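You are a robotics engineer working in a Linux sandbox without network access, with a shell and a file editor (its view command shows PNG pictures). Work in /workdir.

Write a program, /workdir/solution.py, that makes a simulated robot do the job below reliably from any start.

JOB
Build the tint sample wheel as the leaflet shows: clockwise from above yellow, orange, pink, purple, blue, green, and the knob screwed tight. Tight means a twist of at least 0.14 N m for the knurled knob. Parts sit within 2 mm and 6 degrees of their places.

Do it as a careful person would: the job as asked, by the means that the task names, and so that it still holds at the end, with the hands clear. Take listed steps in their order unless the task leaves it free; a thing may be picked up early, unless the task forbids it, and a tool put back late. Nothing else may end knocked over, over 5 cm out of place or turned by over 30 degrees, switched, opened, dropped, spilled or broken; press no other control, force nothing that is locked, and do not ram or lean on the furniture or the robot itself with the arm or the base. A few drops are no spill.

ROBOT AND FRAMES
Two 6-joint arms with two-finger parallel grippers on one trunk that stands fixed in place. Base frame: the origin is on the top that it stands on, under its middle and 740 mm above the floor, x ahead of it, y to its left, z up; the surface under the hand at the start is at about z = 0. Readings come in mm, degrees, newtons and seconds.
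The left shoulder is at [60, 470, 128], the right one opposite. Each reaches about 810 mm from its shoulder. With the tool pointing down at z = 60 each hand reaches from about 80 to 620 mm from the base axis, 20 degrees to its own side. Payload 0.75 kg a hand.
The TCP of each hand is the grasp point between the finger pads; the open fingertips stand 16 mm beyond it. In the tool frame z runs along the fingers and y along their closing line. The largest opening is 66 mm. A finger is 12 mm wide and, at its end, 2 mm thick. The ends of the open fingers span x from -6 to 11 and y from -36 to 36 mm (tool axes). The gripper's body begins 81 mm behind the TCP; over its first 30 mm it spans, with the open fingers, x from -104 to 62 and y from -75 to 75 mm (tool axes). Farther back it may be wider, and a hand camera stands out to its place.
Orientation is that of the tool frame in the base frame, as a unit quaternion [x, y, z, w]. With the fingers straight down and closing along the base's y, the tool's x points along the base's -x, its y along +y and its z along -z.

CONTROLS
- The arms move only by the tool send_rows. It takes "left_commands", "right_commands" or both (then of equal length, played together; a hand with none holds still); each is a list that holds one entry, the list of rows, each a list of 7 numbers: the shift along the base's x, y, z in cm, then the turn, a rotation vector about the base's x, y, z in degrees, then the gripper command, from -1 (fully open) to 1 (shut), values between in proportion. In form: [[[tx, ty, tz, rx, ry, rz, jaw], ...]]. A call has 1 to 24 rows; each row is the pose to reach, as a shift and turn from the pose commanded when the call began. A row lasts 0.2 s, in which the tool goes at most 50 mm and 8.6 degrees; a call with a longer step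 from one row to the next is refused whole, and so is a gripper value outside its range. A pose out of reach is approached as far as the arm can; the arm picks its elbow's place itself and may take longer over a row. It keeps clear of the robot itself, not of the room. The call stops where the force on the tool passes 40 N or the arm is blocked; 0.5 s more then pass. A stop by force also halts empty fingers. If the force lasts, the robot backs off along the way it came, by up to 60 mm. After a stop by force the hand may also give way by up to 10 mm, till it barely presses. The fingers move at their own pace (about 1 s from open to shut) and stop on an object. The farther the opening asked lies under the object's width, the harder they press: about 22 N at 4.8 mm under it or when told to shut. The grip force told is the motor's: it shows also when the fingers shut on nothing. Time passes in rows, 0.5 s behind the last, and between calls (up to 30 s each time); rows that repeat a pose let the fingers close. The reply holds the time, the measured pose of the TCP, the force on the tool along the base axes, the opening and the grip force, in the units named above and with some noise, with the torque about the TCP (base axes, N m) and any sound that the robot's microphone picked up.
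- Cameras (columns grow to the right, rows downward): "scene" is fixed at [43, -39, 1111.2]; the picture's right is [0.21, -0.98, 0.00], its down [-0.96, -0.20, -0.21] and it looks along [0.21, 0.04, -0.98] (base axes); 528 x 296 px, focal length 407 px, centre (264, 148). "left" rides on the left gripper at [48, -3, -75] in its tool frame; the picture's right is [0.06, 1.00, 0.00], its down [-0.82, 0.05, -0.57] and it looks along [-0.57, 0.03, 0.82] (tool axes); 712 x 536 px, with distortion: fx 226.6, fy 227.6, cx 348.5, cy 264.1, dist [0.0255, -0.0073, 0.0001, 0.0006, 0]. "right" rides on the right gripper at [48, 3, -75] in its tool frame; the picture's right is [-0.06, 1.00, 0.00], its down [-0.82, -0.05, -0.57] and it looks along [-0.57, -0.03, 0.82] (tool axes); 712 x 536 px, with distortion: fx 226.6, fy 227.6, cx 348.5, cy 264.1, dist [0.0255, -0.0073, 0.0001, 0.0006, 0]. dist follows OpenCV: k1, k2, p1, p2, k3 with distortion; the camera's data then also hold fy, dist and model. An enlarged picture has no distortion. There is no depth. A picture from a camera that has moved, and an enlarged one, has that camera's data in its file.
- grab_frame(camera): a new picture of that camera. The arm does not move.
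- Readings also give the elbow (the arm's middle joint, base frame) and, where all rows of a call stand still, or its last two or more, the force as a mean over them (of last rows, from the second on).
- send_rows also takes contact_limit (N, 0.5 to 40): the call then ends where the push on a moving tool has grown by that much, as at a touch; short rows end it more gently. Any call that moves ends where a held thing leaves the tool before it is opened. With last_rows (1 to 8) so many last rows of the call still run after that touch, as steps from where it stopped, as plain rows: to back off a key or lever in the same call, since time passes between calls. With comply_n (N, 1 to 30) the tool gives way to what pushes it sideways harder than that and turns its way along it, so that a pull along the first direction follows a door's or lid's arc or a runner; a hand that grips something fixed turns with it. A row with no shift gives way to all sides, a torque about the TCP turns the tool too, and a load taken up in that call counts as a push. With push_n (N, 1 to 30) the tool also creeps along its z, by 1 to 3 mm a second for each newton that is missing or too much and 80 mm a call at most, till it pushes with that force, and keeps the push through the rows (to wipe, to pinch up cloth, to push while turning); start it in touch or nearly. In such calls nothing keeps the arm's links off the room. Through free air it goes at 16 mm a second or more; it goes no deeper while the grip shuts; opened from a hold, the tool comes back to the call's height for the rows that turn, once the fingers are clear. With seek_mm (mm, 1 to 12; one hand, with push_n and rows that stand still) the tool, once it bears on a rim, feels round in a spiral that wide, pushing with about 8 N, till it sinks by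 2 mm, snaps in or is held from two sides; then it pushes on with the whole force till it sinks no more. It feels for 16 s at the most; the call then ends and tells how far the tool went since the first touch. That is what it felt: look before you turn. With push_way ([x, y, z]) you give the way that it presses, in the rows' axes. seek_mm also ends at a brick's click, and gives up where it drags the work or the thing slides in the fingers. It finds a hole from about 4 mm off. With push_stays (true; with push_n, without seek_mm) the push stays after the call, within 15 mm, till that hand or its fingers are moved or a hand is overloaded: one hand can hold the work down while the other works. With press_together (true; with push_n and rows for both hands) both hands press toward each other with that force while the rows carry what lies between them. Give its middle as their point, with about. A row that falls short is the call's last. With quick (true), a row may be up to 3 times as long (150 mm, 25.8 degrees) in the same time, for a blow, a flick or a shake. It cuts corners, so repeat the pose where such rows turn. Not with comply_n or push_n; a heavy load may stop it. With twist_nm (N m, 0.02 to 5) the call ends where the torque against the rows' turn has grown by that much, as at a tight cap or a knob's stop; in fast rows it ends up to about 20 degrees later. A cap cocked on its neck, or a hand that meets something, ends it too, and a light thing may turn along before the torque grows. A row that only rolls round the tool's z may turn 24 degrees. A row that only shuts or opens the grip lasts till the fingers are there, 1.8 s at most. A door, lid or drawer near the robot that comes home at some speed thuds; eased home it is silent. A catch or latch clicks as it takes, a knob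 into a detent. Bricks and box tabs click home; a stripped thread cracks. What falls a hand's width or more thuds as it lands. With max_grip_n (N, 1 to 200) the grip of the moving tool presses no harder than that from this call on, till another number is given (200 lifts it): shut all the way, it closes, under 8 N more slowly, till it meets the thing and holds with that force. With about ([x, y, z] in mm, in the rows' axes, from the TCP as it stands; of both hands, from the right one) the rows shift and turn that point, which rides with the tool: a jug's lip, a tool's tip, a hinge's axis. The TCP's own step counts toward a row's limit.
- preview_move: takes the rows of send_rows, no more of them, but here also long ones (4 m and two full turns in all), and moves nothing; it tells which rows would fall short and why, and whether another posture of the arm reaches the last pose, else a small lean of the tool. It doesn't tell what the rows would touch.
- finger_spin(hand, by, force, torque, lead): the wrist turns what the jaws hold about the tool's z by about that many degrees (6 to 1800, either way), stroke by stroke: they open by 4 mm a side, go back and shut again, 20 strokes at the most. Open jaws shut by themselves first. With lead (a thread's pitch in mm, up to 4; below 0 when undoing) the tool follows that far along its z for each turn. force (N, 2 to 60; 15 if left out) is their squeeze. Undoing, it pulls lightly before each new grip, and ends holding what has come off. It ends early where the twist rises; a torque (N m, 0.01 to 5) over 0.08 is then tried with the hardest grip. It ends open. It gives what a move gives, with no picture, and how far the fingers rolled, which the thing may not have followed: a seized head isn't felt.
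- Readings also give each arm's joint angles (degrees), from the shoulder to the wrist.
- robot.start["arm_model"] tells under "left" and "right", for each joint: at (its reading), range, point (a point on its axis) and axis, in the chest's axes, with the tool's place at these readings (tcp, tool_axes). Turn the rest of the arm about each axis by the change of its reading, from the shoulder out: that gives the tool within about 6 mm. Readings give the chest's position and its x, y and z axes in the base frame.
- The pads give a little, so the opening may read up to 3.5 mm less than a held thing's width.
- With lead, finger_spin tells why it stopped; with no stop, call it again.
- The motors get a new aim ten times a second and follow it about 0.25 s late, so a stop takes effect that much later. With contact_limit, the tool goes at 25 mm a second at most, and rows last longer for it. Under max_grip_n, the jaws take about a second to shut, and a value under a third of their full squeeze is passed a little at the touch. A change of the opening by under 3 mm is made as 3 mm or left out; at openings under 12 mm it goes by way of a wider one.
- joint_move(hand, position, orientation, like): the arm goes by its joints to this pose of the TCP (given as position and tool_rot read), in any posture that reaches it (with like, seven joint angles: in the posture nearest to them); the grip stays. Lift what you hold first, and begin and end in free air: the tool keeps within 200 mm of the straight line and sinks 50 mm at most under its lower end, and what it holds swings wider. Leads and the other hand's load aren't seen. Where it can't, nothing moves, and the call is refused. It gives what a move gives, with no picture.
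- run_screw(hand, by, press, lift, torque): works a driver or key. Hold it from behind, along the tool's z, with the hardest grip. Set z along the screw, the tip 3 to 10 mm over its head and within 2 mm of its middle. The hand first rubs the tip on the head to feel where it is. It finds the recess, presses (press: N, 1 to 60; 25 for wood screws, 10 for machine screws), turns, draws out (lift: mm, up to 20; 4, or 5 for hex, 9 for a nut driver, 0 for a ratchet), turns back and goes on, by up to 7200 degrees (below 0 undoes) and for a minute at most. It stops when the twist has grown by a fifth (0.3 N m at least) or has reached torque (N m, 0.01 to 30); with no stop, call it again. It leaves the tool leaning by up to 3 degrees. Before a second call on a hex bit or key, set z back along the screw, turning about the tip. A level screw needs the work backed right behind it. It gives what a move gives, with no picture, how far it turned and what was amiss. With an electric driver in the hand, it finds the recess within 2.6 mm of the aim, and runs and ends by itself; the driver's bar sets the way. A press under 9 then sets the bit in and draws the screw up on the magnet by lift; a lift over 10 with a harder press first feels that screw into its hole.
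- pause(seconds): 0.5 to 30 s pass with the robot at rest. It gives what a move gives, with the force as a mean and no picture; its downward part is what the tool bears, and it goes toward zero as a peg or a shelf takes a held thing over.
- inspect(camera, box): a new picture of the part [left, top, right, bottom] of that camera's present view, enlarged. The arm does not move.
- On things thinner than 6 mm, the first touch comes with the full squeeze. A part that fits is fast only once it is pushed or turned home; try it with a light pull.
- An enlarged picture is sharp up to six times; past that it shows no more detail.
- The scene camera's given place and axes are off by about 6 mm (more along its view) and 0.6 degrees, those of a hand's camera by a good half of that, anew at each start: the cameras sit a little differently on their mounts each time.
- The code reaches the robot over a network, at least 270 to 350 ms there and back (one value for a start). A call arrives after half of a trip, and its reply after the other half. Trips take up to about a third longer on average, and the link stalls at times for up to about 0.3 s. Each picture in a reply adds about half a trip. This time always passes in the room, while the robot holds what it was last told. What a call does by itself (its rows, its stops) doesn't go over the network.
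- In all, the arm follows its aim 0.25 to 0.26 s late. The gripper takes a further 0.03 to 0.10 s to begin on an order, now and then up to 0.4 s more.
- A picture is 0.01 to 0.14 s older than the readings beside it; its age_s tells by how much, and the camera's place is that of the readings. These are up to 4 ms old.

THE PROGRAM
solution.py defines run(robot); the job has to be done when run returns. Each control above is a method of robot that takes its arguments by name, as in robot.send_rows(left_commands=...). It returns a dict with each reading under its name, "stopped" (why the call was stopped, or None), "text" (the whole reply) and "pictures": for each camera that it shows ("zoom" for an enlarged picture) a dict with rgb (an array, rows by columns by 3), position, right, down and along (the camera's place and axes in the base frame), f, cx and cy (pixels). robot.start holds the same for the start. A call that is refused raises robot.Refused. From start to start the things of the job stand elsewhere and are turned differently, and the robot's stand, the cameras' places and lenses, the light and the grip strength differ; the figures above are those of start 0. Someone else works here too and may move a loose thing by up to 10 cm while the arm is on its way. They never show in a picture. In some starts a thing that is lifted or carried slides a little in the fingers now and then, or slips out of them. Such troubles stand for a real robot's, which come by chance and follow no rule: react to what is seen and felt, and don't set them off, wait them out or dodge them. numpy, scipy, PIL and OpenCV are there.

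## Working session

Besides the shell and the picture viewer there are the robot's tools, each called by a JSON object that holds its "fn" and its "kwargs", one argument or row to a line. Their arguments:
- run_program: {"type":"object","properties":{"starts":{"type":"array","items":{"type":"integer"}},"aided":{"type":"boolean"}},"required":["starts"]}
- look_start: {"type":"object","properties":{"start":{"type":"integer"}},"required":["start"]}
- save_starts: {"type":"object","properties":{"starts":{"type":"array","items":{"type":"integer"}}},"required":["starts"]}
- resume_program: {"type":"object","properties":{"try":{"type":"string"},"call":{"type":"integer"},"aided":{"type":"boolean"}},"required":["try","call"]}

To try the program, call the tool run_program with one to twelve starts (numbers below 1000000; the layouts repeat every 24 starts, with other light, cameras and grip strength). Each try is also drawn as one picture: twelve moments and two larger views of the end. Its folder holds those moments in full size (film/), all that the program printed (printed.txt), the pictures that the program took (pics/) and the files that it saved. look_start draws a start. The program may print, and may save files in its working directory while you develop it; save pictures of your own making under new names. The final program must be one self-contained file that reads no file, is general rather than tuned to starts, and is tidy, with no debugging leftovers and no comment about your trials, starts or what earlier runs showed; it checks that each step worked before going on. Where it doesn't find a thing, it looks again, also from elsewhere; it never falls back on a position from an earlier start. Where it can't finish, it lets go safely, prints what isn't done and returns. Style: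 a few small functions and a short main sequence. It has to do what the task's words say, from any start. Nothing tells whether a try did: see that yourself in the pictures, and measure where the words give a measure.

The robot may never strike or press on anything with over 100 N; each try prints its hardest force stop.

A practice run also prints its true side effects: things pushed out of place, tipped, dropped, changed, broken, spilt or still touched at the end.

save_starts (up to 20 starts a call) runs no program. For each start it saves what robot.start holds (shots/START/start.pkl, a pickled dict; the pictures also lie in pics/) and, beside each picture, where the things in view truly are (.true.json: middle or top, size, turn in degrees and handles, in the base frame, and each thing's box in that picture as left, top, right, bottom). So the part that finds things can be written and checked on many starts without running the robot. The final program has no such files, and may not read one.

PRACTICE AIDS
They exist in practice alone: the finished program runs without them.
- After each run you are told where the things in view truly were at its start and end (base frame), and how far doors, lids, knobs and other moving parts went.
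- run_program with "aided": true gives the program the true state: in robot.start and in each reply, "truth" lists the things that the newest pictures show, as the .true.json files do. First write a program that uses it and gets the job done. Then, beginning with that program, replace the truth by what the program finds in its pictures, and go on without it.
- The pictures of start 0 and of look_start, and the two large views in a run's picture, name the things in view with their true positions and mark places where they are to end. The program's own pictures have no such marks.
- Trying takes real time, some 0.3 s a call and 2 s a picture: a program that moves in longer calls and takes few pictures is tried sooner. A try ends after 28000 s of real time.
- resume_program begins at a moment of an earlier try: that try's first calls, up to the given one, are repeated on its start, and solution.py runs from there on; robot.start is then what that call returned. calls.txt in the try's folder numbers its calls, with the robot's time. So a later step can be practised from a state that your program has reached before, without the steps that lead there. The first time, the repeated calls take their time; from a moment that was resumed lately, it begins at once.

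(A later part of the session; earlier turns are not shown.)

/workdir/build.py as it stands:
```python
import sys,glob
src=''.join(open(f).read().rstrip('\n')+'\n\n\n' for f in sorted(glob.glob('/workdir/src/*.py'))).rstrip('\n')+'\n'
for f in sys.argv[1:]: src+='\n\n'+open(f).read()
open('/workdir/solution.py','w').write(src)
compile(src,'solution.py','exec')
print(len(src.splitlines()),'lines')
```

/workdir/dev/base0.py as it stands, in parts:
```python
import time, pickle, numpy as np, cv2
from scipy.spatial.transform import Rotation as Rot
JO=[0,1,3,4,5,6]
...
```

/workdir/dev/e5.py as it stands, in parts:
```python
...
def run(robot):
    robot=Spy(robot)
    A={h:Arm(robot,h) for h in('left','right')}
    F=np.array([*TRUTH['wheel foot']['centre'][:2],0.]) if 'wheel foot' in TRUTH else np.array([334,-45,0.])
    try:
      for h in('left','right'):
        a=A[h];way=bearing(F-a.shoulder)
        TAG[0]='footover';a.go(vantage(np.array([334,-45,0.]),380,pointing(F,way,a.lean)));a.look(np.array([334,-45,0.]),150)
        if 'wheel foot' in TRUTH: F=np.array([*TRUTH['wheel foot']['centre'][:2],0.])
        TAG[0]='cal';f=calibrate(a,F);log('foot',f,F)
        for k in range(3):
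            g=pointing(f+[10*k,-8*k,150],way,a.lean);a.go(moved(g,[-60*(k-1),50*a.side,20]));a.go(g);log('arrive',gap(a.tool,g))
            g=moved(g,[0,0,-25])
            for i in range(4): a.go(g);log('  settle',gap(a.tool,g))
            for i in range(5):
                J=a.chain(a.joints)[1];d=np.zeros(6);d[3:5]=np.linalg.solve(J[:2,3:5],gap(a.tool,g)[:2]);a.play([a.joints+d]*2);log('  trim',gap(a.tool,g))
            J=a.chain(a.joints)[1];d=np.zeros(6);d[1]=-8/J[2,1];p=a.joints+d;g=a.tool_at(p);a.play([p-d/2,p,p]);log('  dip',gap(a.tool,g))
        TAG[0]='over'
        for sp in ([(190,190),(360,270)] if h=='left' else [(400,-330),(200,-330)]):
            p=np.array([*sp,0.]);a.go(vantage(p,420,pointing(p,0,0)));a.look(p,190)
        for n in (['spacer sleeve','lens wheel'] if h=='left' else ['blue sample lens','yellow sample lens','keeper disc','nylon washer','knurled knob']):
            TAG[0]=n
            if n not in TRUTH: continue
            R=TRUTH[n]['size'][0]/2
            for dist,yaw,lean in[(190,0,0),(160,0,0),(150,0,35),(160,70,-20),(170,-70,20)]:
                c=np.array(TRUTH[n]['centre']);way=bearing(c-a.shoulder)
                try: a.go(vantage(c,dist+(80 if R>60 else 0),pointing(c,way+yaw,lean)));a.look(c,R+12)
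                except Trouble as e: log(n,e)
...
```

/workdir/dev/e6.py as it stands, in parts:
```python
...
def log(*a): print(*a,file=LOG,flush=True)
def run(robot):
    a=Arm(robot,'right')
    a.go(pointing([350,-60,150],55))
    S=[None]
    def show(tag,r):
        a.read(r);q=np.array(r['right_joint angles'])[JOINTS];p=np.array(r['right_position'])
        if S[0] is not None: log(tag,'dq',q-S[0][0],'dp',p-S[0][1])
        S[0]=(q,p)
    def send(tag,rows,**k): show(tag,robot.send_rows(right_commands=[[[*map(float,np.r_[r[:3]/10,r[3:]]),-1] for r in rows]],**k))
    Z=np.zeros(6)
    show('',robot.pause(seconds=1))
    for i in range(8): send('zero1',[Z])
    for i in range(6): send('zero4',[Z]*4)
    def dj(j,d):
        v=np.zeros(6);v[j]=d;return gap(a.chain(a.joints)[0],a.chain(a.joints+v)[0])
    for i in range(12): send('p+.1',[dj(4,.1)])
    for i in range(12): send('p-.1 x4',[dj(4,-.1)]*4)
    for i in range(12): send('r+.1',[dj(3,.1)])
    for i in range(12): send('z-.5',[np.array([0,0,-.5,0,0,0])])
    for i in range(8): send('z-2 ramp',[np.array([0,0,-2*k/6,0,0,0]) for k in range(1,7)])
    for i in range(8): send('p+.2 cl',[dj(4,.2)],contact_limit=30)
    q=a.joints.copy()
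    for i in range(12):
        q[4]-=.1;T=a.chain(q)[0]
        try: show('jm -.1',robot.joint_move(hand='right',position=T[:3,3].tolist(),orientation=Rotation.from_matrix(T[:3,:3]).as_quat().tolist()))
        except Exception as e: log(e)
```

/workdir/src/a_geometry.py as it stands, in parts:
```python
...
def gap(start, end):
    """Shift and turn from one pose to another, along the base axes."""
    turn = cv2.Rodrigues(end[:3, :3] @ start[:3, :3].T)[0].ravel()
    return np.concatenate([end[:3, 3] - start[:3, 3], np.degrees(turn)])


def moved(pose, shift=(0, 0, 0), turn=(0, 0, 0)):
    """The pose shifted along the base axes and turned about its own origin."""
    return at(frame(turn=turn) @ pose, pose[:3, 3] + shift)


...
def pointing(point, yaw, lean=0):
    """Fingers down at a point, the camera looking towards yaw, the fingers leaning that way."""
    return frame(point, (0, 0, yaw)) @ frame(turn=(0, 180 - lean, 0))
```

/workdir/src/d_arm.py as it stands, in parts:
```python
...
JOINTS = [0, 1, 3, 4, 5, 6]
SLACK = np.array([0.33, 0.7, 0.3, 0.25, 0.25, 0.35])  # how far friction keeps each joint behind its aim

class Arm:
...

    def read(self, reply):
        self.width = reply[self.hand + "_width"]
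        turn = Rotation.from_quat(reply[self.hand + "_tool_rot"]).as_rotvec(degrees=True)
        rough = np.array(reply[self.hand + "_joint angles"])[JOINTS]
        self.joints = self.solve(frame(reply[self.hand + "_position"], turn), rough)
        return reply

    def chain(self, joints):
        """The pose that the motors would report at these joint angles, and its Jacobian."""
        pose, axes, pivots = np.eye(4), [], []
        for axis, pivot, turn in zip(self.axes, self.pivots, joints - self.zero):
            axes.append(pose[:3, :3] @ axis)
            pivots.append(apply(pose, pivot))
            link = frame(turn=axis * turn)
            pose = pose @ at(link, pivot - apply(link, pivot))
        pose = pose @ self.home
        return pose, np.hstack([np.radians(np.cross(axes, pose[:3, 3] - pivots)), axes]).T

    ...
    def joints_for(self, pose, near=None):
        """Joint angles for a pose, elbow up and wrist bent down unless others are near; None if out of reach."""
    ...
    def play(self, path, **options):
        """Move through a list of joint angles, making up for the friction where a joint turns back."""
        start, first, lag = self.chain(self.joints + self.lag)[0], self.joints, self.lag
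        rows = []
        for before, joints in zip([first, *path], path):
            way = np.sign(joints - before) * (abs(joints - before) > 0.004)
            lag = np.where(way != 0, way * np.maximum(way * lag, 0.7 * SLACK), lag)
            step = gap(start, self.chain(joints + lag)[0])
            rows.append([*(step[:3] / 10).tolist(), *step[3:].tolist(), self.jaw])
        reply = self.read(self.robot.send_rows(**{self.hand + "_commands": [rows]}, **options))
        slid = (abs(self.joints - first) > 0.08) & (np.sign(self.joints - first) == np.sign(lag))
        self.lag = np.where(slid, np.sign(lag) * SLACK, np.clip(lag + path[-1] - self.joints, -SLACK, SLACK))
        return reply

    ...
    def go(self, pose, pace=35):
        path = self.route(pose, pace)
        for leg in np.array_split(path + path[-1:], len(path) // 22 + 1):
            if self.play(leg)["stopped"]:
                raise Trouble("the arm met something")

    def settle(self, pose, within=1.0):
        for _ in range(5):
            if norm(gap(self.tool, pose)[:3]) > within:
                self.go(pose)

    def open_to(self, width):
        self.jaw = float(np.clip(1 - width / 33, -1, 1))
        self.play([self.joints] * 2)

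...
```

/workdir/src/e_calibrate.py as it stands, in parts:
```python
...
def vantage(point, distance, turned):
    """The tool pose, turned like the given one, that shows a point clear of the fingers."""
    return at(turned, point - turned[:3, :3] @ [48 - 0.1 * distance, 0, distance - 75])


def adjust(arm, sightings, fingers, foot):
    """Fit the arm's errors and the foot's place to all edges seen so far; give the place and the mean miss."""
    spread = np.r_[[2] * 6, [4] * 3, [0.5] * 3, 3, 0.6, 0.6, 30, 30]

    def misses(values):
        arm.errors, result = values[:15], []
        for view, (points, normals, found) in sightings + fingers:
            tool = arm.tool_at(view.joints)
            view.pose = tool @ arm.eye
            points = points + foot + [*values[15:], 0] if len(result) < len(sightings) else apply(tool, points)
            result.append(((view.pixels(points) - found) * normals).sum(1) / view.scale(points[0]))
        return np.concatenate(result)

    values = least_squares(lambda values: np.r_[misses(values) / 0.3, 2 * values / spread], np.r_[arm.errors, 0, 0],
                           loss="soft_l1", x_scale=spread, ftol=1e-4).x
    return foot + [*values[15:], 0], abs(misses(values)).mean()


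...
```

{"fn": "run_program", "kwargs": {
  "starts": [0],
  "aided": true
}}

```text
start 0: the program ran to its end; ended at 119 s after 92 calls; force stops 0; side effects: none; picture: runs/011_start0/film.png
truly, at the start (base frame, mm): spacer sleeve middle [212.0, 130.0, 11.0], turned -64.0 degrees; lens wheel middle [389.0, 275.0, 27.0], turned -87.0 degrees; yellow sample lens middle [319.0, -337.0, 21.0], turned 28.0 degrees; orange sample lens middle [247.0, -226.0, 21.0], turned -56.0 degrees; pink sample lens middle [339.0, -403.0, 21.0], turned -90.0 degrees; purple sample lens middle [215.0, -446.0, 11.0], turned 19.0 degrees; blue sample lens middle [339.0, -247.0, 21.0], turned -90.0 degrees; green sample lens middle [202.0, -327.0, 9.0], turned 89.0 degrees; keeper disc middle [429.0, -257.0, 20.0], turned -90.0 degrees; nylon washer middle [429.0, -350.0, 22.0], turned -90.0 degrees; knurled knob middle [460.0, -393.0, 20.0], turned -22.0 degrees; right tint wheel parts board middle [359.0, -325.0, 12.0], turned -90.0 degrees; left tint wheel parts board middle [372.0, 256.0, 12.0], turned -87.0 degrees
truly, at the end (base frame, mm): spacer sleeve middle [212.0, 130.0, 11.0], turned -64.0 degrees; lens wheel middle [389.0, 275.0, 27.0], turned -87.0 degrees; yellow sample lens middle [319.0, -337.0, 21.0], turned 28.0 degrees; orange sample lens middle [247.0, -226.0, 21.0], turned -56.0 degrees; pink sample lens middle [339.0, -403.0, 21.0], turned -90.0 degrees; green sample lens middle [202.0, -327.0, 9.0], turned 89.0 degrees; keeper disc middle [429.0, -257.0, 20.0], turned -90.0 degrees; nylon washer middle [429.0, -350.0, 22.0], turned -90.0 degrees; knurled knob middle [460.0, -393.0, 20.0], turned -22.0 degrees; wheel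 foot middle [359.0, -45.0, 45.0], turned -90.0 degrees; tint wheel leaflet middle [617.0, -124.0, 133.0], turned -88.0 degrees; right tint wheel parts board middle [359.0, -325.0, 12.0], turned -90.0 degrees; left tint wheel parts board middle [372.0, 256.0, 12.0], turned -87.0 degrees
```

```bash
cd /workdir && cat runs/011_start0/log.txt
```

```text
zero1 dq [ 0.   0.  -0.1  0.   0.   0. ] dp [ 0.1  0.1 -0.2]
zero1 dq [0. 0. 0. 0. 0. 0.] dp [0.  0.1 0.1]
zero1 dq [0. 0. 0. 0. 0. 0.] dp [0.  0.2 0. ]
zero1 dq [0. 0. 0. 0. 0. 0.] dp [0.  0.1 0. ]
zero1 dq [ 0.   0.  -0.1  0.   0.   0. ] dp [-0.1  0.1  0. ]
zero1 dq [0.  0.1 0.  0.  0.  0. ] dp [-0.1  0.2  0.2]
zero1 dq [0. 0. 0. 0. 0. 0.] dp [0.  0.1 0. ]
zero1 dq [0. 0. 0. 0. 0. 0.] dp [0.  0.1 0. ]
zero4 dq [ 0.1  0.  -0.1  0.   0.   0. ] dp [-0.1  0.1  0. ]
zero4 dq [0. 0. 0. 0. 0. 0.] dp [0.  0.2 0. ]
zero4 dq [ 0.   0.   0.   0.   0.  -0.1] dp [-0.1 -0.1 -0.1]
zero4 dq [0. 0. 0. 0. 0. 0.] dp [-0.1  0.1 -0.1]
zero4 dq [0.  0.1 0.  0.  0.  0. ] dp [0.  0.1 0. ]
zero4 dq [ 0.   0.  -0.1  0.   0.   0. ] dp [-0.1  0.1 -0.1]
p+.1 dq [0. 0. 0. 0. 0. 0.] dp [0. 0. 0.]
p+.1 dq [0. 0. 0. 0. 0. 0.] dp [0.  0.1 0. ]
p+.1 dq [0. 0. 0. 0. 0. 0.] dp [-0.1  0.  -0.1]
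p+.1 dq [0. 0. 0. 0. 0. 0.] dp [0.  0.1 0. ]
p+.1 dq [0.  0.1 0.  0.  0.6 0. ] dp [-1.3 -1.3 -0.4]
p+.1 dq [ 0.   0.   0.   0.  -0.2  0. ] dp [0.6 0.4 0. ]
p+.1 dq [0. 0. 0. 0. 0. 0.] dp [ 0.   0.  -0.1]
p+.1 dq [0.1 0.  0.  0.  0.1 0. ] dp [-0.4 -0.3 -0.2]
p+.1 dq [ 0.   0.  -0.1  0.   0.5  0. ] dp [-0.6 -0.9  0.5]
p+.1 dq [ 0.   0.  -0.1  0.   0.   0. ] dp [0.1 0.1 0.1]
p+.1 dq [0. 0. 0. 0. 0. 0.] dp [-0.1  0.  -0.1]
p+.1 dq [0. 0. 0. 0. 0. 0.] dp [0.1 0.2 0. ]
p-.1 x4 dq [0.  0.  0.1 0.  0.  0. ] dp [-0.1  0.  -0.2]
p-.1 x4 dq [ 0.   0.1 -0.1  0.   0.   0. ] dp [-0.1  0.1 -0.1]
p-.1 x4 dq [0. 0. 0. 0. 0. 0.] dp [-0.1  0.1 -0.2]
p-.1 x4 dq [0. 0. 0. 0. 0. 0.] dp [ 0.   0.1 -0.1]
p-.1 x4 dq [ 0.   0.   0.   0.   0.  -0.1] dp [0.  0.1 0. ]
p-.1 x4 dq [ 0.   0.  -0.1  0.   0.   0. ] dp [0.1 0.2 0. ]
p-.1 x4 dq [ 0.   0.1  0.   0.3 -0.5 -0.2] dp [0.1 1.9 0. ]
p-.1 x4 dq [0. 0. 0. 0. 0. 0.] dp [ 0.   0.  -0.2]
p-.1 x4 dq [0.  0.  0.1 0.  0.  0. ] dp [ 0.  -0.1 -0.1]
p-.1 x4 dq [ 0.   0.   0.  -0.2 -0.5  0. ] dp [1.4 0.9 0. ]
p-.1 x4 dq [0. 0. 0. 0. 0. 0.] dp [-0.1  0.  -0.1]
p-.1 x4 dq [0. 0. 0. 0. 0. 0.] dp [ 0.   0.  -0.1]
r+.1 dq [0. 0. 0. 0. 0. 0.] dp [0. 0. 0.]
r+.1 dq [0. 0. 0. 0. 0. 0.] dp [ 0.   0.1 -0.1]
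r+.1 dq [0. 0. 0. 0. 0. 0.] dp [0.  0.1 0. ]
r+.1 dq [ 0.1  0.   0.2  0.3 -0.4  0. ] dp [-0.4  1.4 -0.9]
r+.1 dq [ 0.   0.   0.   0.  -0.1  0. ] dp [-0.1  0.  -0.1]
r+.1 dq [0. 0. 0. 0. 0. 0.] dp [ 0.  -0.1 -0.1]
r+.1 dq [0.  0.  0.  0.2 0.5 0. ] dp [-1.7 -0.6 -0.2]
r+.1 dq [0.  0.  0.  0.  0.1 0. ] dp [-0.1  0.   0.1]
r+.1 dq [ 0.   0.  -0.1  0.3 -0.4  0. ] dp [0.3 1.4 0. ]
r+.1 dq [0.  0.  0.1 0.  0.  0. ] dp [-0.1  0.   0. ]
r+.1 dq [0. 0. 0. 0. 0. 0.] dp [-0.1  0.  -0.1]
r+.1 dq [0. 0. 0. 0. 0. 0.] dp [0. 0. 0.]
z-.5 dq [0. 0. 0. 0. 0. 0.] dp [-0.1  0.   0. ]
z-.5 dq [0. 0. 0. 0. 0. 0.] dp [ 0.   0.  -0.1]
z-.5 dq [0. 0. 0. 0. 0. 0.] dp [-0.1  0.1 -0.1]
z-.5 dq [ 0.   0.   0.   0.  -0.2  0. ] dp [ 0.2  0.5 -0.3]
z-.5 dq [ 0.   0.   0.2  0.  -0.1  0. ] dp [ 0.  -0.2 -0.8]
z-.5 dq [0. 0. 0. 0. 0. 0.] dp [-0.1  0.1  0. ]
z-.5 dq [ 0.   0.   0.   0.  -0.1  0. ] dp [ 0.1  0.1 -0.1]
z-.5 dq [ 0.   0.   0.4  0.  -0.4  0. ] dp [-0.2 -0.3 -2.2]
z-.5 dq [0.  0.  0.1 0.  0.  0. ] dp [-0.2  0.  -0.3]
z-.5 dq [ 0.   0.   0.   0.  -0.1  0. ] dp [-0.1 -0.1 -0.1]
z-.5 dq [0.  0.  0.1 0.  0.  0. ] dp [ 0.   0.1 -0.1]
z-.5 dq [ 0.   0.   0.   0.  -0.2  0. ] dp [ 0.4  0.4 -0.5]
z-2 ramp dq [ 0.   0.   0.1  0.3 -0.2  0. ] dp [-0.6  1.1 -0.3]
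z-2 ramp dq [ 0.   0.   0.3  0.  -0.3  0. ] dp [-0.2 -0.2 -1.5]
z-2 ramp dq [ 0.   0.1  0.1  0.  -0.2  0. ] dp [ 0.3  0.2 -1. ]
z-2 ramp dq [ 0.   0.   0.7  0.  -0.5  0. ] dp [-0.5 -0.8 -3.6]
z-2 ramp dq [ 0.   0.   0.1  0.  -0.3  0. ] dp [ 0.1  0.4 -0.6]
z-2 ramp dq [ 0.   0.   0.6  0.  -0.5  0. ] dp [-0.3 -0.6 -3.3]
z-2 ramp dq [ 0.   0.   0.2  0.  -0.2  0. ] dp [ 0.3  0.3 -0.7]
z-2 ramp dq [ 0.   0.   0.4  0.  -0.4  0. ] dp [-0.3 -0.2 -2.4]
p+.2 cl dq [ 0.   0.   0.3  0.  -0.3  0. ] dp [-0.2 -0.6 -1.9]
p+.2 cl dq [0.  0.  0.1 0.  0.5 0. ] dp [-1.2 -1.6 -0.4]
p+.2 cl dq [0. 0. 0. 0. 0. 0.] dp [-0.1 -0.1  0. ]
p+.2 cl dq [0. 0. 0. 0. 0. 0.] dp [ 0.1  0.1 -0.1]
p+.2 cl dq [0.  0.  0.  0.  0.6 0. ] dp [-1.3 -1.7  0.1]
p+.2 cl dq [ 0.   0.   0.1  0.  -0.2  0. ] dp [ 0.1  0.2 -0.4]
p+.2 cl dq [0.  0.  0.1 0.  0.  0. ] dp [-0.2 -0.2 -0.6]
p+.2 cl dq [0.  0.  0.  0.  0.7 0. ] dp [-1.3 -1.8  0.1]
jm -.1 dq [ 0.   0.5  0.3  0.  -0.2  0. ] dp [-0.2 -0.7 -5.5]
jm -.1 dq [0. 0. 0. 0. 0. 0.] dp [-0.2 -0.2 -0.3]
jm -.1 dq [ 0.   0.2  0.1  0.  -0.3  0. ] dp [ 0.4  0.7 -1.5]
jm -.1 dq [0. 0. 0. 0. 0. 0.] dp [ 0.   0.  -0.2]
jm -.1 dq [0. 0. 0. 0. 0. 0.] dp [-0.1 -0.1 -0.1]
jm -.1 dq [0. 0. 0. 0. 0. 0.] dp [-0.1 -0.1 -0.1]
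jm -.1 dq [ 0.   0.   0.   0.  -0.3  0. ] dp [0.7 1.  0. ]
jm -.1 dq [0. 0. 0. 0. 0. 0.] dp [ 0.  -0.1 -0.1]
jm -.1 dq [0. 0. 0. 0. 0. 0.] dp [0.  0.1 0. ]
jm -.1 dq [ 0.   0.   0.   0.  -0.2  0. ] dp [ 0.6  0.5 -0.2]
jm -.1 dq [0. 0. 0. 0. 0. 0.] dp [ 0.  -0.1 -0.1]
jm -.1 dq [ 0.   0.   0.   0.  -0.3  0. ] dp [ 0.3  0.7 -0.3]
```

```bash
cd /workdir && python3 - <<'EOF'
s=open('dev/e6.py').read()
s=s[:s.index("    for i in range(8): send('zero1'")]
s+='''    q=a.joints.copy()
    def jm(tag):
        T=a.chain(q)[0];like=np.zeros(7);like[JOINTS]=q;t=time.time()
        try:
            r=robot.joint_move(hand='right',position=T[:3,3].tolist(),orientation=Rotation.from_matrix(T[:3,:3]).as_quat().tolist(),like=like.tolist())
            show(tag+' t=%.1f %.1f'%(r['t'],time.time()-t),r);return r
        except Exception as e: log(e)
    log(jm('first')['text'])
    for i in range(14): q[4]-=.1;jm('p-.1')
    for i in range(10): q[4]+=.1;jm('p+.1')
    for i in range(12): q[3]+=.1;jm('r+.1')
    for i in range(14): q[1]+=.15;jm('j2+.15')
    for i in range(5): q[1]+=1;jm('j2+1')
    for i in range(8): send('z+6',[np.array([0,0,6,0,0,0])])
    for i in range(8): send('z-6',[np.array([0,0,-6,0,0,0])])
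'''
open('dev/e6.py','w').write('import time\n'+s)
EOF
python3 build.py dev/e6.py
```

```text
484 lines
```

{"fn": "run_program", "kwargs": {
  "starts": [0],
  "aided": true
}}

```text
start 0: the program ran to its end; ended at 82 s after 74 calls; force stops 0; side effects: none; picture: runs/012_start0/film.png
truly, at the start (base frame, mm): spacer sleeve middle [212.0, 130.0, 11.0], turned -64.0 degrees; lens wheel middle [389.0, 275.0, 27.0], turned -87.0 degrees; yellow sample lens middle [319.0, -337.0, 21.0], turned 28.0 degrees; orange sample lens middle [247.0, -226.0, 21.0], turned -56.0 degrees; pink sample lens middle [339.0, -403.0, 21.0], turned -90.0 degrees; purple sample lens middle [215.0, -446.0, 11.0], turned 19.0 degrees; blue sample lens middle [339.0, -247.0, 21.0], turned -90.0 degrees; green sample lens middle [202.0, -327.0, 9.0], turned 89.0 degrees; keeper disc middle [429.0, -257.0, 20.0], turned -90.0 degrees; nylon washer middle [429.0, -350.0, 22.0], turned -90.0 degrees; knurled knob middle [460.0, -393.0, 20.0], turned -22.0 degrees; right tint wheel parts board middle [359.0, -325.0, 12.0], turned -90.0 degrees; left tint wheel parts board middle [372.0, 256.0, 12.0], turned -87.0 degrees
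truly, at the end (base frame, mm): spacer sleeve middle [212.0, 130.0, 11.0], turned -64.0 degrees; lens wheel middle [389.0, 275.0, 27.0], turned -87.0 degrees; orange sample lens middle [247.0, -226.0, 21.0], turned -56.0 degrees; pink sample lens middle [339.0, -403.0, 21.0], turned -90.0 degrees; green sample lens middle [202.0, -327.0, 9.0], turned 89.0 degrees; keeper disc middle [429.0, -257.0, 20.0], turned -90.0 degrees; nylon washer middle [429.0, -350.0, 22.0], turned -90.0 degrees; knurled knob middle [460.0, -393.0, 20.0], turned -22.0 degrees; wheel foot middle [359.0, -45.0, 45.0], turned -90.0 degrees; tint wheel leaflet middle [617.0, -124.0, 133.0], turned -88.0 degrees; right tint wheel parts board middle [359.0, -325.0, 12.0], turned -90.0 degrees; left tint wheel parts board middle [372.0, 256.0, 12.0], turned -87.0 degrees
```

```bash
cd /workdir && cat runs/012_start0/log.txt
```

```text
first t=7.4 0.6 dq [0.  0.5 0.  0.  0.1 0. ] dp [-0.3 -0.3 -4. ]
t: 7.4
left_position: [395.9, 471.7, 278.7]
left_tool_rot: [-0.001, 1.0, -0.002, -0.01]
left_force: [-1.3, -0.1, -0.9]
left_moment: [-0.06, -0.04, -0.03]
left_width: 65.9
left_grasp_force: 0.0
left_joint angles: [-0.4, -2.9, 0.0, 83.8, 0.2, 100.4, -0.3]
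left_elbow: [103.9, 469.9, 431.2]
right_position: [348.6, -64.5, 138.1]
right_tool_rot: [-0.459, 0.889, -0.005, -0.012]
right_force: [-0.5, 0.3, 1.6]
right_moment: [0.06, -0.06, 0.0]
right_width: 65.9
right_grasp_force: 0.0
right_joint angles: [54.5, 30.6, 0.0, 62.9, 0.1, 88.1, -0.1]
right_elbow: [178.0, -304.0, 356.0]
chest position: [0.1, 0.3, 128.0]
chest axes: [[1.0, 0.0, 0.0], [0.0, 1.0, 0.0], [0.0, 0.0, 1.0]]
p-.1 t=8.5 0.5 dq [0.  0.  0.1 0.  0.  0. ] dp [-0.1  0.  -0.8]
p-.1 t=9.6 0.5 dq [0.  0.1 0.  0.  0.  0. ] dp [ 0.  -0.2 -1.1]
p-.1 t=10.7 0.5 dq [0. 0. 0. 0. 0. 0.] dp [ 0.   0.  -0.2]
p-.1 t=11.8 0.5 dq [ 0.   0.1  0.4  0.  -0.7  0. ] dp [ 0.5  1.  -1.8]
p-.1 t=12.8 0.5 dq [0. 0. 0. 0. 0. 0.] dp [ 0.  -0.1 -0.2]
p-.1 t=13.8 0.4 dq [0. 0. 0. 0. 0. 0.] dp [ 0.   0.  -0.2]
p-.1 t=14.8 0.4 dq [0. 0. 0. 0. 0. 0.] dp [ 0.1 -0.2 -0.2]
p-.1 t=15.8 0.4 dq [ 0.   0.   0.   0.  -0.1  0. ] dp [0.1 0.2 0. ]
p-.1 t=16.9 0.4 dq [0. 0. 0. 0. 0. 0.] dp [ 0.   0.1 -0.1]
p-.1 t=17.9 0.5 dq [0. 0. 0. 0. 0. 0.] dp [0.1 0.  0. ]
p-.1 t=18.9 0.4 dq [0. 0. 0. 0. 0. 0.] dp [ 0.   0.  -0.1]
p-.1 t=20.0 0.4 dq [ 0.   0.2 -0.1  0.   0.1  0. ] dp [ 0.1  0.2 -0.6]
p-.1 t=21.1 0.4 dq [ 0.  0.  0.  0. -1.  0.] dp [ 1.7  2.5 -0.5]
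p-.1 t=22.1 0.4 dq [0.  0.  0.1 0.  0.  0. ] dp [-0.1  0.  -0.1]
p+.1 t=23.1 0.5 dq [0. 0. 0. 0. 0. 0.] dp [ 0.  -0.1 -0.1]
p+.1 t=24.2 0.5 dq [0.  0.  0.1 0.  0.  0. ] dp [-0.3 -0.3 -1. ]
p+.1 t=25.3 0.5 dq [ 0.   0.  -0.1  0.   0.6  0. ] dp [-1.2 -1.7  0.5]
p+.1 t=26.3 0.4 dq [0.  0.  0.  0.  0.2 0. ] dp [ 0.  -0.1  0.4]
p+.1 t=27.3 0.4 dq [ 0.   0.   0.   0.  -0.1  0. ] dp [0.  0.1 0. ]
p+.1 t=28.4 0.5 dq [ 0.   0.   0.   0.  -0.1  0. ] dp [ 0.3  0.3 -0.2]
p+.1 t=29.4 0.4 dq [0. 0. 0. 0. 0. 0.] dp [-0.1 -0.1 -0.2]
p+.1 t=30.5 0.4 dq [0.  0.  0.1 0.  0.  0. ] dp [-0.1  0.  -0.1]
p+.1 t=31.5 0.4 dq [0.  0.  0.  0.  0.8 0. ] dp [-1.6 -2.3 -0.1]
p+.1 t=32.6 0.4 dq [ 0.   0.  -0.1  0.   0.   0. ] dp [0.2 0.3 0.1]
r+.1 t=33.7 0.5 dq [ 0.   0.   0.1  0.  -0.1  0. ] dp [ 0.   0.  -0.1]
r+.1 t=34.7 0.4 dq [ 0.   0.  -0.1  0.   0.1  0. ] dp [0. 0. 0.]
r+.1 t=35.7 0.4 dq [0. 0. 0. 0. 0. 0.] dp [0.  0.  0.1]
r+.1 t=36.8 0.4 dq [ 0.   0.   0.   0.3 -0.5  0. ] dp [0.  1.7 0. ]
r+.1 t=37.8 0.4 dq [0.  0.  0.1 0.  0.  0. ] dp [-0.1  0.  -0.1]
r+.1 t=38.8 0.5 dq [0. 0. 0. 0. 0. 0.] dp [ 0.  -0.1 -0.1]
r+.1 t=39.9 0.4 dq [0.  0.  0.  0.2 0.5 0. ] dp [-1.5 -0.6  0. ]
r+.1 t=40.9 0.4 dq [0.  0.  0.  0.1 0.  0. ] dp [-0.1  0.   0. ]
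r+.1 t=42.0 0.4 dq [ 0.   0.  -0.1  0.2 -0.1  0. ] dp [-0.7  0.7  0.1]
r+.1 t=43.0 0.4 dq [ 0.   0.   0.   0.  -0.1  0. ] dp [ 0.1  0.2 -0.1]
r+.1 t=44.0 0.5 dq [0.  0.  0.1 0.  0.  0. ] dp [0.2 0.3 0. ]
r+.1 t=45.0 0.4 dq [ 0.   0.   0.   0.  -0.1  0. ] dp [-0.1 -0.1 -0.1]
j2+.15 t=46.1 0.4 dq [0.  0.  0.  0.2 0.1 0. ] dp [-0.6  0.1  0. ]
j2+.15 t=47.2 0.4 dq [0.  0.  0.  0.1 0.  0. ] dp [0.2 0.4 0.2]
j2+.15 t=48.2 0.4 dq [ 0.   0.1  0.   0.  -0.2  0. ] dp [ 0.3  0.3 -0.3]
j2+.15 t=49.2 0.5 dq [0. 0. 0. 0. 0. 0.] dp [-0.3  0.  -0.9]
j2+.15 t=50.2 0.4 dq [0.  0.1 0.  0.  0.1 0. ] dp [-0.1 -0.2 -0.8]
j2+.15 t=51.2 0.4 dq [0.  0.3 0.  0.  0.  0. ] dp [ 0.   0.2 -2. ]
j2+.15 t=52.2 0.4 dq [0. 0. 0. 0. 0. 0.] dp [ 0.   0.  -0.2]
j2+.15 t=53.2 0.4 dq [0.  0.2 0.  0.  0.  0. ] dp [ 0.   0.  -1.8]
j2+.15 t=54.2 0.5 dq [ 0.   0.   0.   0.  -0.2  0. ] dp [ 0.2  0.4 -0.2]
j2+.15 t=55.3 0.4 dq [0.  0.4 0.  0.2 0.2 0. ] dp [-0.9 -0.3 -3.6]
j2+.15 t=56.3 0.4 dq [0.  0.1 0.  0.  0.  0. ] dp [ 0.   0.2 -0.3]
j2+.15 t=57.4 0.5 dq [0.  0.2 0.  0.  0.  0. ] dp [ 0.  -0.3 -2. ]
j2+.15 t=58.5 0.4 dq [0. 0. 0. 0. 0. 0.] dp [ 0.2  0.1 -0.1]
j2+.15 t=59.5 0.5 dq [0.  0.2 0.  0.  0.  0. ] dp [-0.2  0.  -2. ]
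j2+1 t=60.6 0.4 dq [ 0.   1.1  0.  -0.1  0.   0. ] dp [ 0.3 -0.4 -9.1]
j2+1 t=61.6 0.5 dq [0.  0.9 0.  0.  0.  0. ] dp [-0.3 -0.5 -8.1]
j2+1 t=62.7 0.5 dq [0.  0.9 0.  0.  0.  0. ] dp [-0.2 -0.4 -8. ]
j2+1 t=63.7 0.5 dq [0.  1.3 0.  0.  0.2 0. ] dp [ -0.8  -1.1 -10.6]
j2+1 t=64.8 0.5 dq [0.  1.1 0.  0.  0.1 0. ] dp [-0.6 -1.1 -9.7]
z+6 dq [ 0.   0.1 -0.5  0.   0.8  0. ] dp [-0.7 -1.   1.8]
z+6 dq [ 0.   0.  -0.8  0.   1.1  0. ] dp [-0.3  0.1  4.2]
z+6 dq [ 0.   0.  -0.8  0.   0.9  0. ] dp [0.4 0.  3.9]
z+6 dq [ 0.   0.  -0.9  0.   1.1  0. ] dp [-0.2  0.2  5.1]
z+6 dq [ 0.   0.  -0.7  0.   0.9  0. ] dp [-0.1  0.   3.4]
z+6 dq [ 0.   0.  -1.2  0.   1.2  0. ] dp [0.7 0.7 6.2]
z+6 dq [ 0.   0.  -0.7  0.   1.   0. ] dp [-0.3 -0.6  4.3]
z+6 dq [ 0.   0.  -1.2  0.   1.1  0. ] dp [0.2 0.6 6. ]
z-6 dq [ 0.   0.   0.1  0.  -0.7  0. ] dp [ 1.3  2.  -0.1]
z-6 dq [ 0.  -0.1  1.2  0.  -1.3  0. ] dp [-0.1 -0.3 -6.5]
z-6 dq [ 0.   0.   0.6  0.  -0.9  0. ] dp [ 0.5  0.7 -2.7]
z-6 dq [ 0.   0.   1.2  0.  -1.1  0. ] dp [-0.6 -1.  -6.2]
z-6 dq [ 0.   0.   0.7  0.  -1.   0. ] dp [ 0.3  0.5 -3.6]
z-6 dq [ 0.   0.   0.9  0.  -1.   0. ] dp [-0.3 -0.7 -4.8]
z-6 dq [ 0.   0.   0.7  0.  -1.1  0. ] dp [ 0.5  0.8 -3.6]
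z-6 dq [ 0.   0.   0.5  0.  -0.8  0. ] dp [ 0.4  0.4 -2.6]
```

```bash
cd /workdir && python3 - <<'EOF'
s=open('src/d_arm.py').read()
a=s.index("    def read(self, reply):");b=s.index("    def chain(")
s=s[:a]+'''    def read(self, reply):
        joints = np.array(reply[self.hand + "_joint angles"])[JOINTS]
        pose, slope = self.chain(joints)
        self.joints = joints + np.linalg.pinv(slope[:3]) @ (reply[self.hand + "_position"] - pose[:3, 3])
        self.width = reply[self.hand + "_width"]
        return reply

'''+s[b:]
s=s.replace("SLACK = np.array([0.33, 0.7, 0.3, 0.25, 0.25, 0.35])","SLACK = np.array([0.3, 0.6, 0.3, 0.2, 0.15, 0.3])")
s=s.replace("np.maximum(way * lag, 0.7 * SLACK)","np.maximum(way * lag, 0.5 * SLACK)")
s=s.replace("slid = (abs(self.joints - first) > 0.08)","slid = (abs(self.joints - first) > 0.15)")
a=s.index("    def settle(");b=s.index("    def open_to(")
s=s[:a]+'''    def nudge(self, pose):
        """A short move. The two stickiest joints rest where the others can do their share."""
        change = self.joints_for(pose, self.joints) - self.joints
        idle = change[:2] * (abs(change[:2]) < [0.35, 0.5])
        slope = self.chain(self.joints)[1][:3]
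        change += np.r_[-idle, np.linalg.pinv(slope[:, 2:5], 0.05) @ slope[:, :2] @ idle, 0]
        return self.play([self.joints + change * share for share in (0.5, 1, 1)])

'''+s[b:]
open('src/d_arm.py','w').write(s)
s=open('src/e_calibrate.py').read()
s=s.replace("spread = np.r_[[2] * 6,","spread = np.r_[0.01, [2] * 5,")
open('src/e_calibrate.py','w').write(s)
s=open('dev/e5.py').read()
s=s.replace("380,pointing(F,way,a.lean)","380,pointing(F,way,a.lean+15)")
a=s.index("            g=moved(g,[0,0,-25])");b=s.index("        TAG[0]='over'")
s=s[:a]+'''            for dz in (8,16,22,27,32,32,32):
                gg=moved(g,[0,0,-dz]);a.nudge(gg);log('  step',dz,gap(a.tool,gg))
'''+s[b:]
s=s.replace("p=np.array([*sp,0.]);a.go(vantage(p,420,pointing(p,0,0)))","p=np.array([*sp,0.]);a.go(vantage(p,400,pointing(p,0,5)))")
open('dev/e5.py','w').write(s)
EOF
python3 build.py dev/e5.py
```

```text
514 lines
```

{"fn": "run_program", "kwargs": {
  "starts": [0,1,2,3],
  "aided": true
}}

```text
start 0: the program ran to its end; ended at 409 s after 200 calls; force stops 0; side effects: none; picture: runs/013_start0/film.png
truly, at the start (base frame, mm): spacer sleeve middle [212.0, 130.0, 11.0], turned -64.0 degrees; lens wheel middle [389.0, 275.0, 27.0], turned -87.0 degrees; yellow sample lens middle [319.0, -337.0, 21.0], turned 28.0 degrees; orange sample lens middle [247.0, -226.0, 21.0], turned -56.0 degrees; pink sample lens middle [339.0, -403.0, 21.0], turned -90.0 degrees; purple sample lens middle [215.0, -446.0, 11.0], turned 19.0 degrees; blue sample lens middle [339.0, -247.0, 21.0], turned -90.0 degrees; green sample lens middle [202.0, -327.0, 9.0], turned 89.0 degrees; keeper disc middle [429.0, -257.0, 20.0], turned -90.0 degrees; nylon washer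 middle [429.0, -350.0, 22.0], turned -90.0 degrees; knurled knob middle [460.0, -393.0, 20.0], turned -22.0 degrees; right tint wheel parts board middle [359.0, -325.0, 12.0], turned -90.0 degrees; left tint wheel parts board middle [372.0, 256.0, 12.0], turned -87.0 degrees
truly, at the end (base frame, mm): spacer sleeve middle [212.0, 130.0, 11.0], turned -64.0 degrees; lens wheel middle [389.0, 275.0, 27.0], turned -87.0 degrees; yellow sample lens middle [319.0, -337.0, 21.0], turned 28.0 degrees; orange sample lens middle [247.0, -226.0, 21.0], turned -56.0 degrees; pink sample lens middle [339.0, -403.0, 21.0], turned -90.0 degrees; purple sample lens middle [215.0, -446.0, 11.0], turned 19.0 degrees; blue sample lens middle [339.0, -247.0, 21.0], turned -90.0 degrees; green sample lens middle [202.0, -327.0, 9.0], turned 89.0 degrees; keeper disc middle [429.0, -257.0, 20.0], turned -90.0 degrees; nylon washer middle [429.0, -350.0, 22.0], turned -90.0 degrees; knurled knob middle [460.0, -393.0, 20.0], turned -22.0 degrees; right tint wheel parts board middle [359.0, -325.0, 12.0], turned -90.0 degrees; left tint wheel parts board middle [372.0, 256.0, 12.0], turned -87.0 degrees; tint wheel leaflet middle [617.0, -124.0, 133.0], turned -88.0 degrees; wheel foot middle [359.0, -45.0, 45.0], turned -90.0 degrees

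start 1: the program ran to its end; ended at 411 s after 200 calls; force stops 0; side effects: none; picture: runs/013_start1/film.png
truly, at the start (base frame, mm): spacer sleeve middle [163.0, 205.0, 11.0], turned 86.0 degrees; lens wheel middle [365.0, 323.0, 21.0], turned -59.0 degrees; yellow sample lens middle [317.0, -347.0, 21.0], turned 63.0 degrees; orange sample lens middle [125.0, -313.0, 9.0], turned -149.0 degrees; pink sample lens middle [278.0, -459.0, 17.0], turned -16.0 degrees; purple sample lens middle [214.0, -374.0, 21.0], turned 132.0 degrees; blue sample lens middle [267.0, -227.0, 21.0], turned 11.0 degrees; green sample lens middle [170.0, -240.0, 15.0], turned 109.0 degrees; keeper disc middle [372.0, -194.0, 19.0], turned -180.0 degrees; nylon washer middle [379.0, -350.0, 22.0], turned -90.0 degrees; knurled knob middle [430.0, -431.0, 20.0], turned -138.0 degrees; right tint wheel parts board middle [309.0, -325.0, 12.0], turned -90.0 degrees; left tint wheel parts board middle [328.0, 210.0, 12.0], turned -95.0 degrees; wheel foot middle [309.0, -45.0, 45.0], turned -90.0 degrees
truly, at the end (base frame, mm): spacer sleeve middle [163.0, 205.0, 11.0], turned 86.0 degrees; lens wheel middle [365.0, 323.0, 21.0], turned -59.0 degrees; yellow sample lens middle [317.0, -347.0, 21.0], turned 63.0 degrees; orange sample lens middle [125.0, -313.0, 9.0], turned -149.0 degrees; pink sample lens middle [278.0, -459.0, 17.0], turned -16.0 degrees; purple sample lens middle [214.0, -374.0, 21.0], turned 132.0 degrees; blue sample lens middle [267.0, -227.0, 21.0], turned 11.0 degrees; green sample lens middle [170.0, -240.0, 15.0], turned 109.0 degrees; keeper disc middle [372.0, -194.0, 19.0], turned -180.0 degrees; nylon washer middle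 [379.0, -350.0, 22.0], turned -90.0 degrees; knurled knob middle [430.0, -431.0, 20.0], turned -138.0 degrees; right tint wheel parts board middle [309.0, -325.0, 12.0], turned -90.0 degrees; left tint wheel parts board middle [328.0, 210.0, 12.0], turned -95.0 degrees; wheel foot middle [309.0, -45.0, 45.0], turned -90.0 degrees

start 2: the program ran to its end; ended at 251 s after 132 calls; force stops 0; side effects: none; picture: runs/013_start2/film.png
truly, at the start (base frame, mm): spacer sleeve middle [167.0, 176.0, 12.0], turned -102.0 degrees; lens wheel middle [344.0, 216.0, 27.0], turned -98.0 degrees; yellow sample lens middle [289.0, -325.0, 21.0], turned -90.0 degrees; orange sample lens middle [217.0, -247.0, 21.0], turned -90.0 degrees; pink sample lens middle [326.0, -395.0, 21.0], turned -116.0 degrees; purple sample lens middle [201.0, -379.0, 21.0], turned 134.0 degrees; blue sample lens middle [289.0, -247.0, 21.0], turned -90.0 degrees; green sample lens middle [135.0, -304.0, 9.0], turned -68.0 degrees; keeper disc middle [379.0, -257.0, 20.0], turned -90.0 degrees; nylon washer middle [379.0, -350.0, 22.0], turned -90.0 degrees; knurled knob middle [395.0, -448.0, 20.0], turned 127.0 degrees; wheel foot middle [309.0, -45.0, 45.0], turned -90.0 degrees; right tint wheel parts board middle [309.0, -325.0, 12.0], turned -90.0 degrees; left tint wheel parts board middle [324.0, 201.0, 12.0], turned -98.0 degrees; tint wheel leaflet middle [579.0, -45.0, 133.0], turned -90.0 degrees
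truly, at the end (base frame, mm): spacer sleeve middle [167.0, 176.0, 12.0], turned -102.0 degrees; lens wheel middle [344.0, 216.0, 27.0], turned -98.0 degrees; yellow sample lens middle [289.0, -325.0, 21.0], turned -90.0 degrees; orange sample lens middle [217.0, -247.0, 21.0], turned -90.0 degrees; pink sample lens middle [326.0, -395.0, 21.0], turned -116.0 degrees; purple sample lens middle [201.0, -379.0, 21.0], turned 134.0 degrees; blue sample lens middle [289.0, -247.0, 21.0], turned -90.0 degrees; green sample lens middle [135.0, -304.0, 9.0], turned -68.0 degrees; keeper disc middle [379.0, -257.0, 20.0], turned -90.0 degrees; nylon washer middle [379.0, -350.0, 22.0], turned -90.0 degrees; knurled knob middle [395.0, -448.0, 20.0], turned 127.0 degrees; left tint wheel parts board middle [324.0, 201.0, 12.0], turned -98.0 degrees; right tint wheel parts board middle [309.0, -325.0, 12.0], turned -90.0 degrees
  File "solution.py", line 502, in run
    p=np.array([*sp,0.]);a.go(vantage(p,400,pointing(p,0,5)));a.look(p,190)
                         ~~~~^^^^^^^^^^^^^^^^^^^^^^^^^^^^^^^^
  File "solution.py", line 362, in go
    raise Trouble("the arm met something")
<run_path>.Trouble: the arm met something

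start 3: the program ran to its end; ended at 409 s after 201 calls; force stops 0; side effects: none; picture: runs/013_start3/film.png
truly, at the start (base frame, mm): spacer sleeve middle [125.0, 107.0, 11.0], turned 23.0 degrees; lens wheel middle [312.0, 198.0, 27.0], turned -103.0 degrees; yellow sample lens middle [280.0, -339.0, 21.0], turned -36.0 degrees; orange sample lens middle [201.0, -433.0, 21.0], turned 158.0 degrees; pink sample lens middle [289.0, -403.0, 21.0], turned -90.0 degrees; purple sample lens middle [187.0, -341.0, 21.0], turned -44.0 degrees; blue sample lens middle [266.0, -192.0, 17.0], turned 29.0 degrees; green sample lens middle [128.0, -264.0, 9.0], turned 139.0 degrees; keeper disc middle [401.0, -209.0, 20.0], turned -33.0 degrees; nylon washer middle [379.0, -350.0, 22.0], turned -90.0 degrees; knurled knob middle [383.0, -465.0, 14.0], turned -2.0 degrees; right tint wheel parts board middle [309.0, -325.0, 12.0], turned -90.0 degrees; left tint wheel parts board middle [290.0, 185.0, 12.0], turned -103.0 degrees; red tape gun middle [223.0, 829.0, 29.0], turned 10.0 degrees
truly, at the end (base frame, mm): spacer sleeve middle [125.0, 107.0, 11.0], turned 23.0 degrees; lens wheel middle [312.0, 198.0, 27.0], turned -103.0 degrees; yellow sample lens middle [280.0, -339.0, 21.0], turned -36.0 degrees; orange sample lens middle [201.0, -433.0, 21.0], turned 158.0 degrees; pink sample lens middle [289.0, -403.0, 21.0], turned -90.0 degrees; purple sample lens middle [187.0, -341.0, 21.0], turned -44.0 degrees; blue sample lens middle [266.0, -192.0, 17.0], turned 29.0 degrees; green sample lens middle [128.0, -264.0, 9.0], turned 139.0 degrees; keeper disc middle [401.0, -209.0, 20.0], turned -33.0 degrees; nylon washer middle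 [379.0, -350.0, 22.0], turned -90.0 degrees; knurled knob middle [383.0, -465.0, 14.0], turned -2.0 degrees; right tint wheel parts board middle [309.0, -325.0, 12.0], turned -90.0 degrees; left tint wheel parts board middle [290.0, 185.0, 12.0], turned -103.0 degrees; wheel foot middle [309.0, -45.0, 45.0], turned -90.0 degrees; tint wheel leaflet middle [581.0, -49.0, 133.0], turned -90.0 degrees
```

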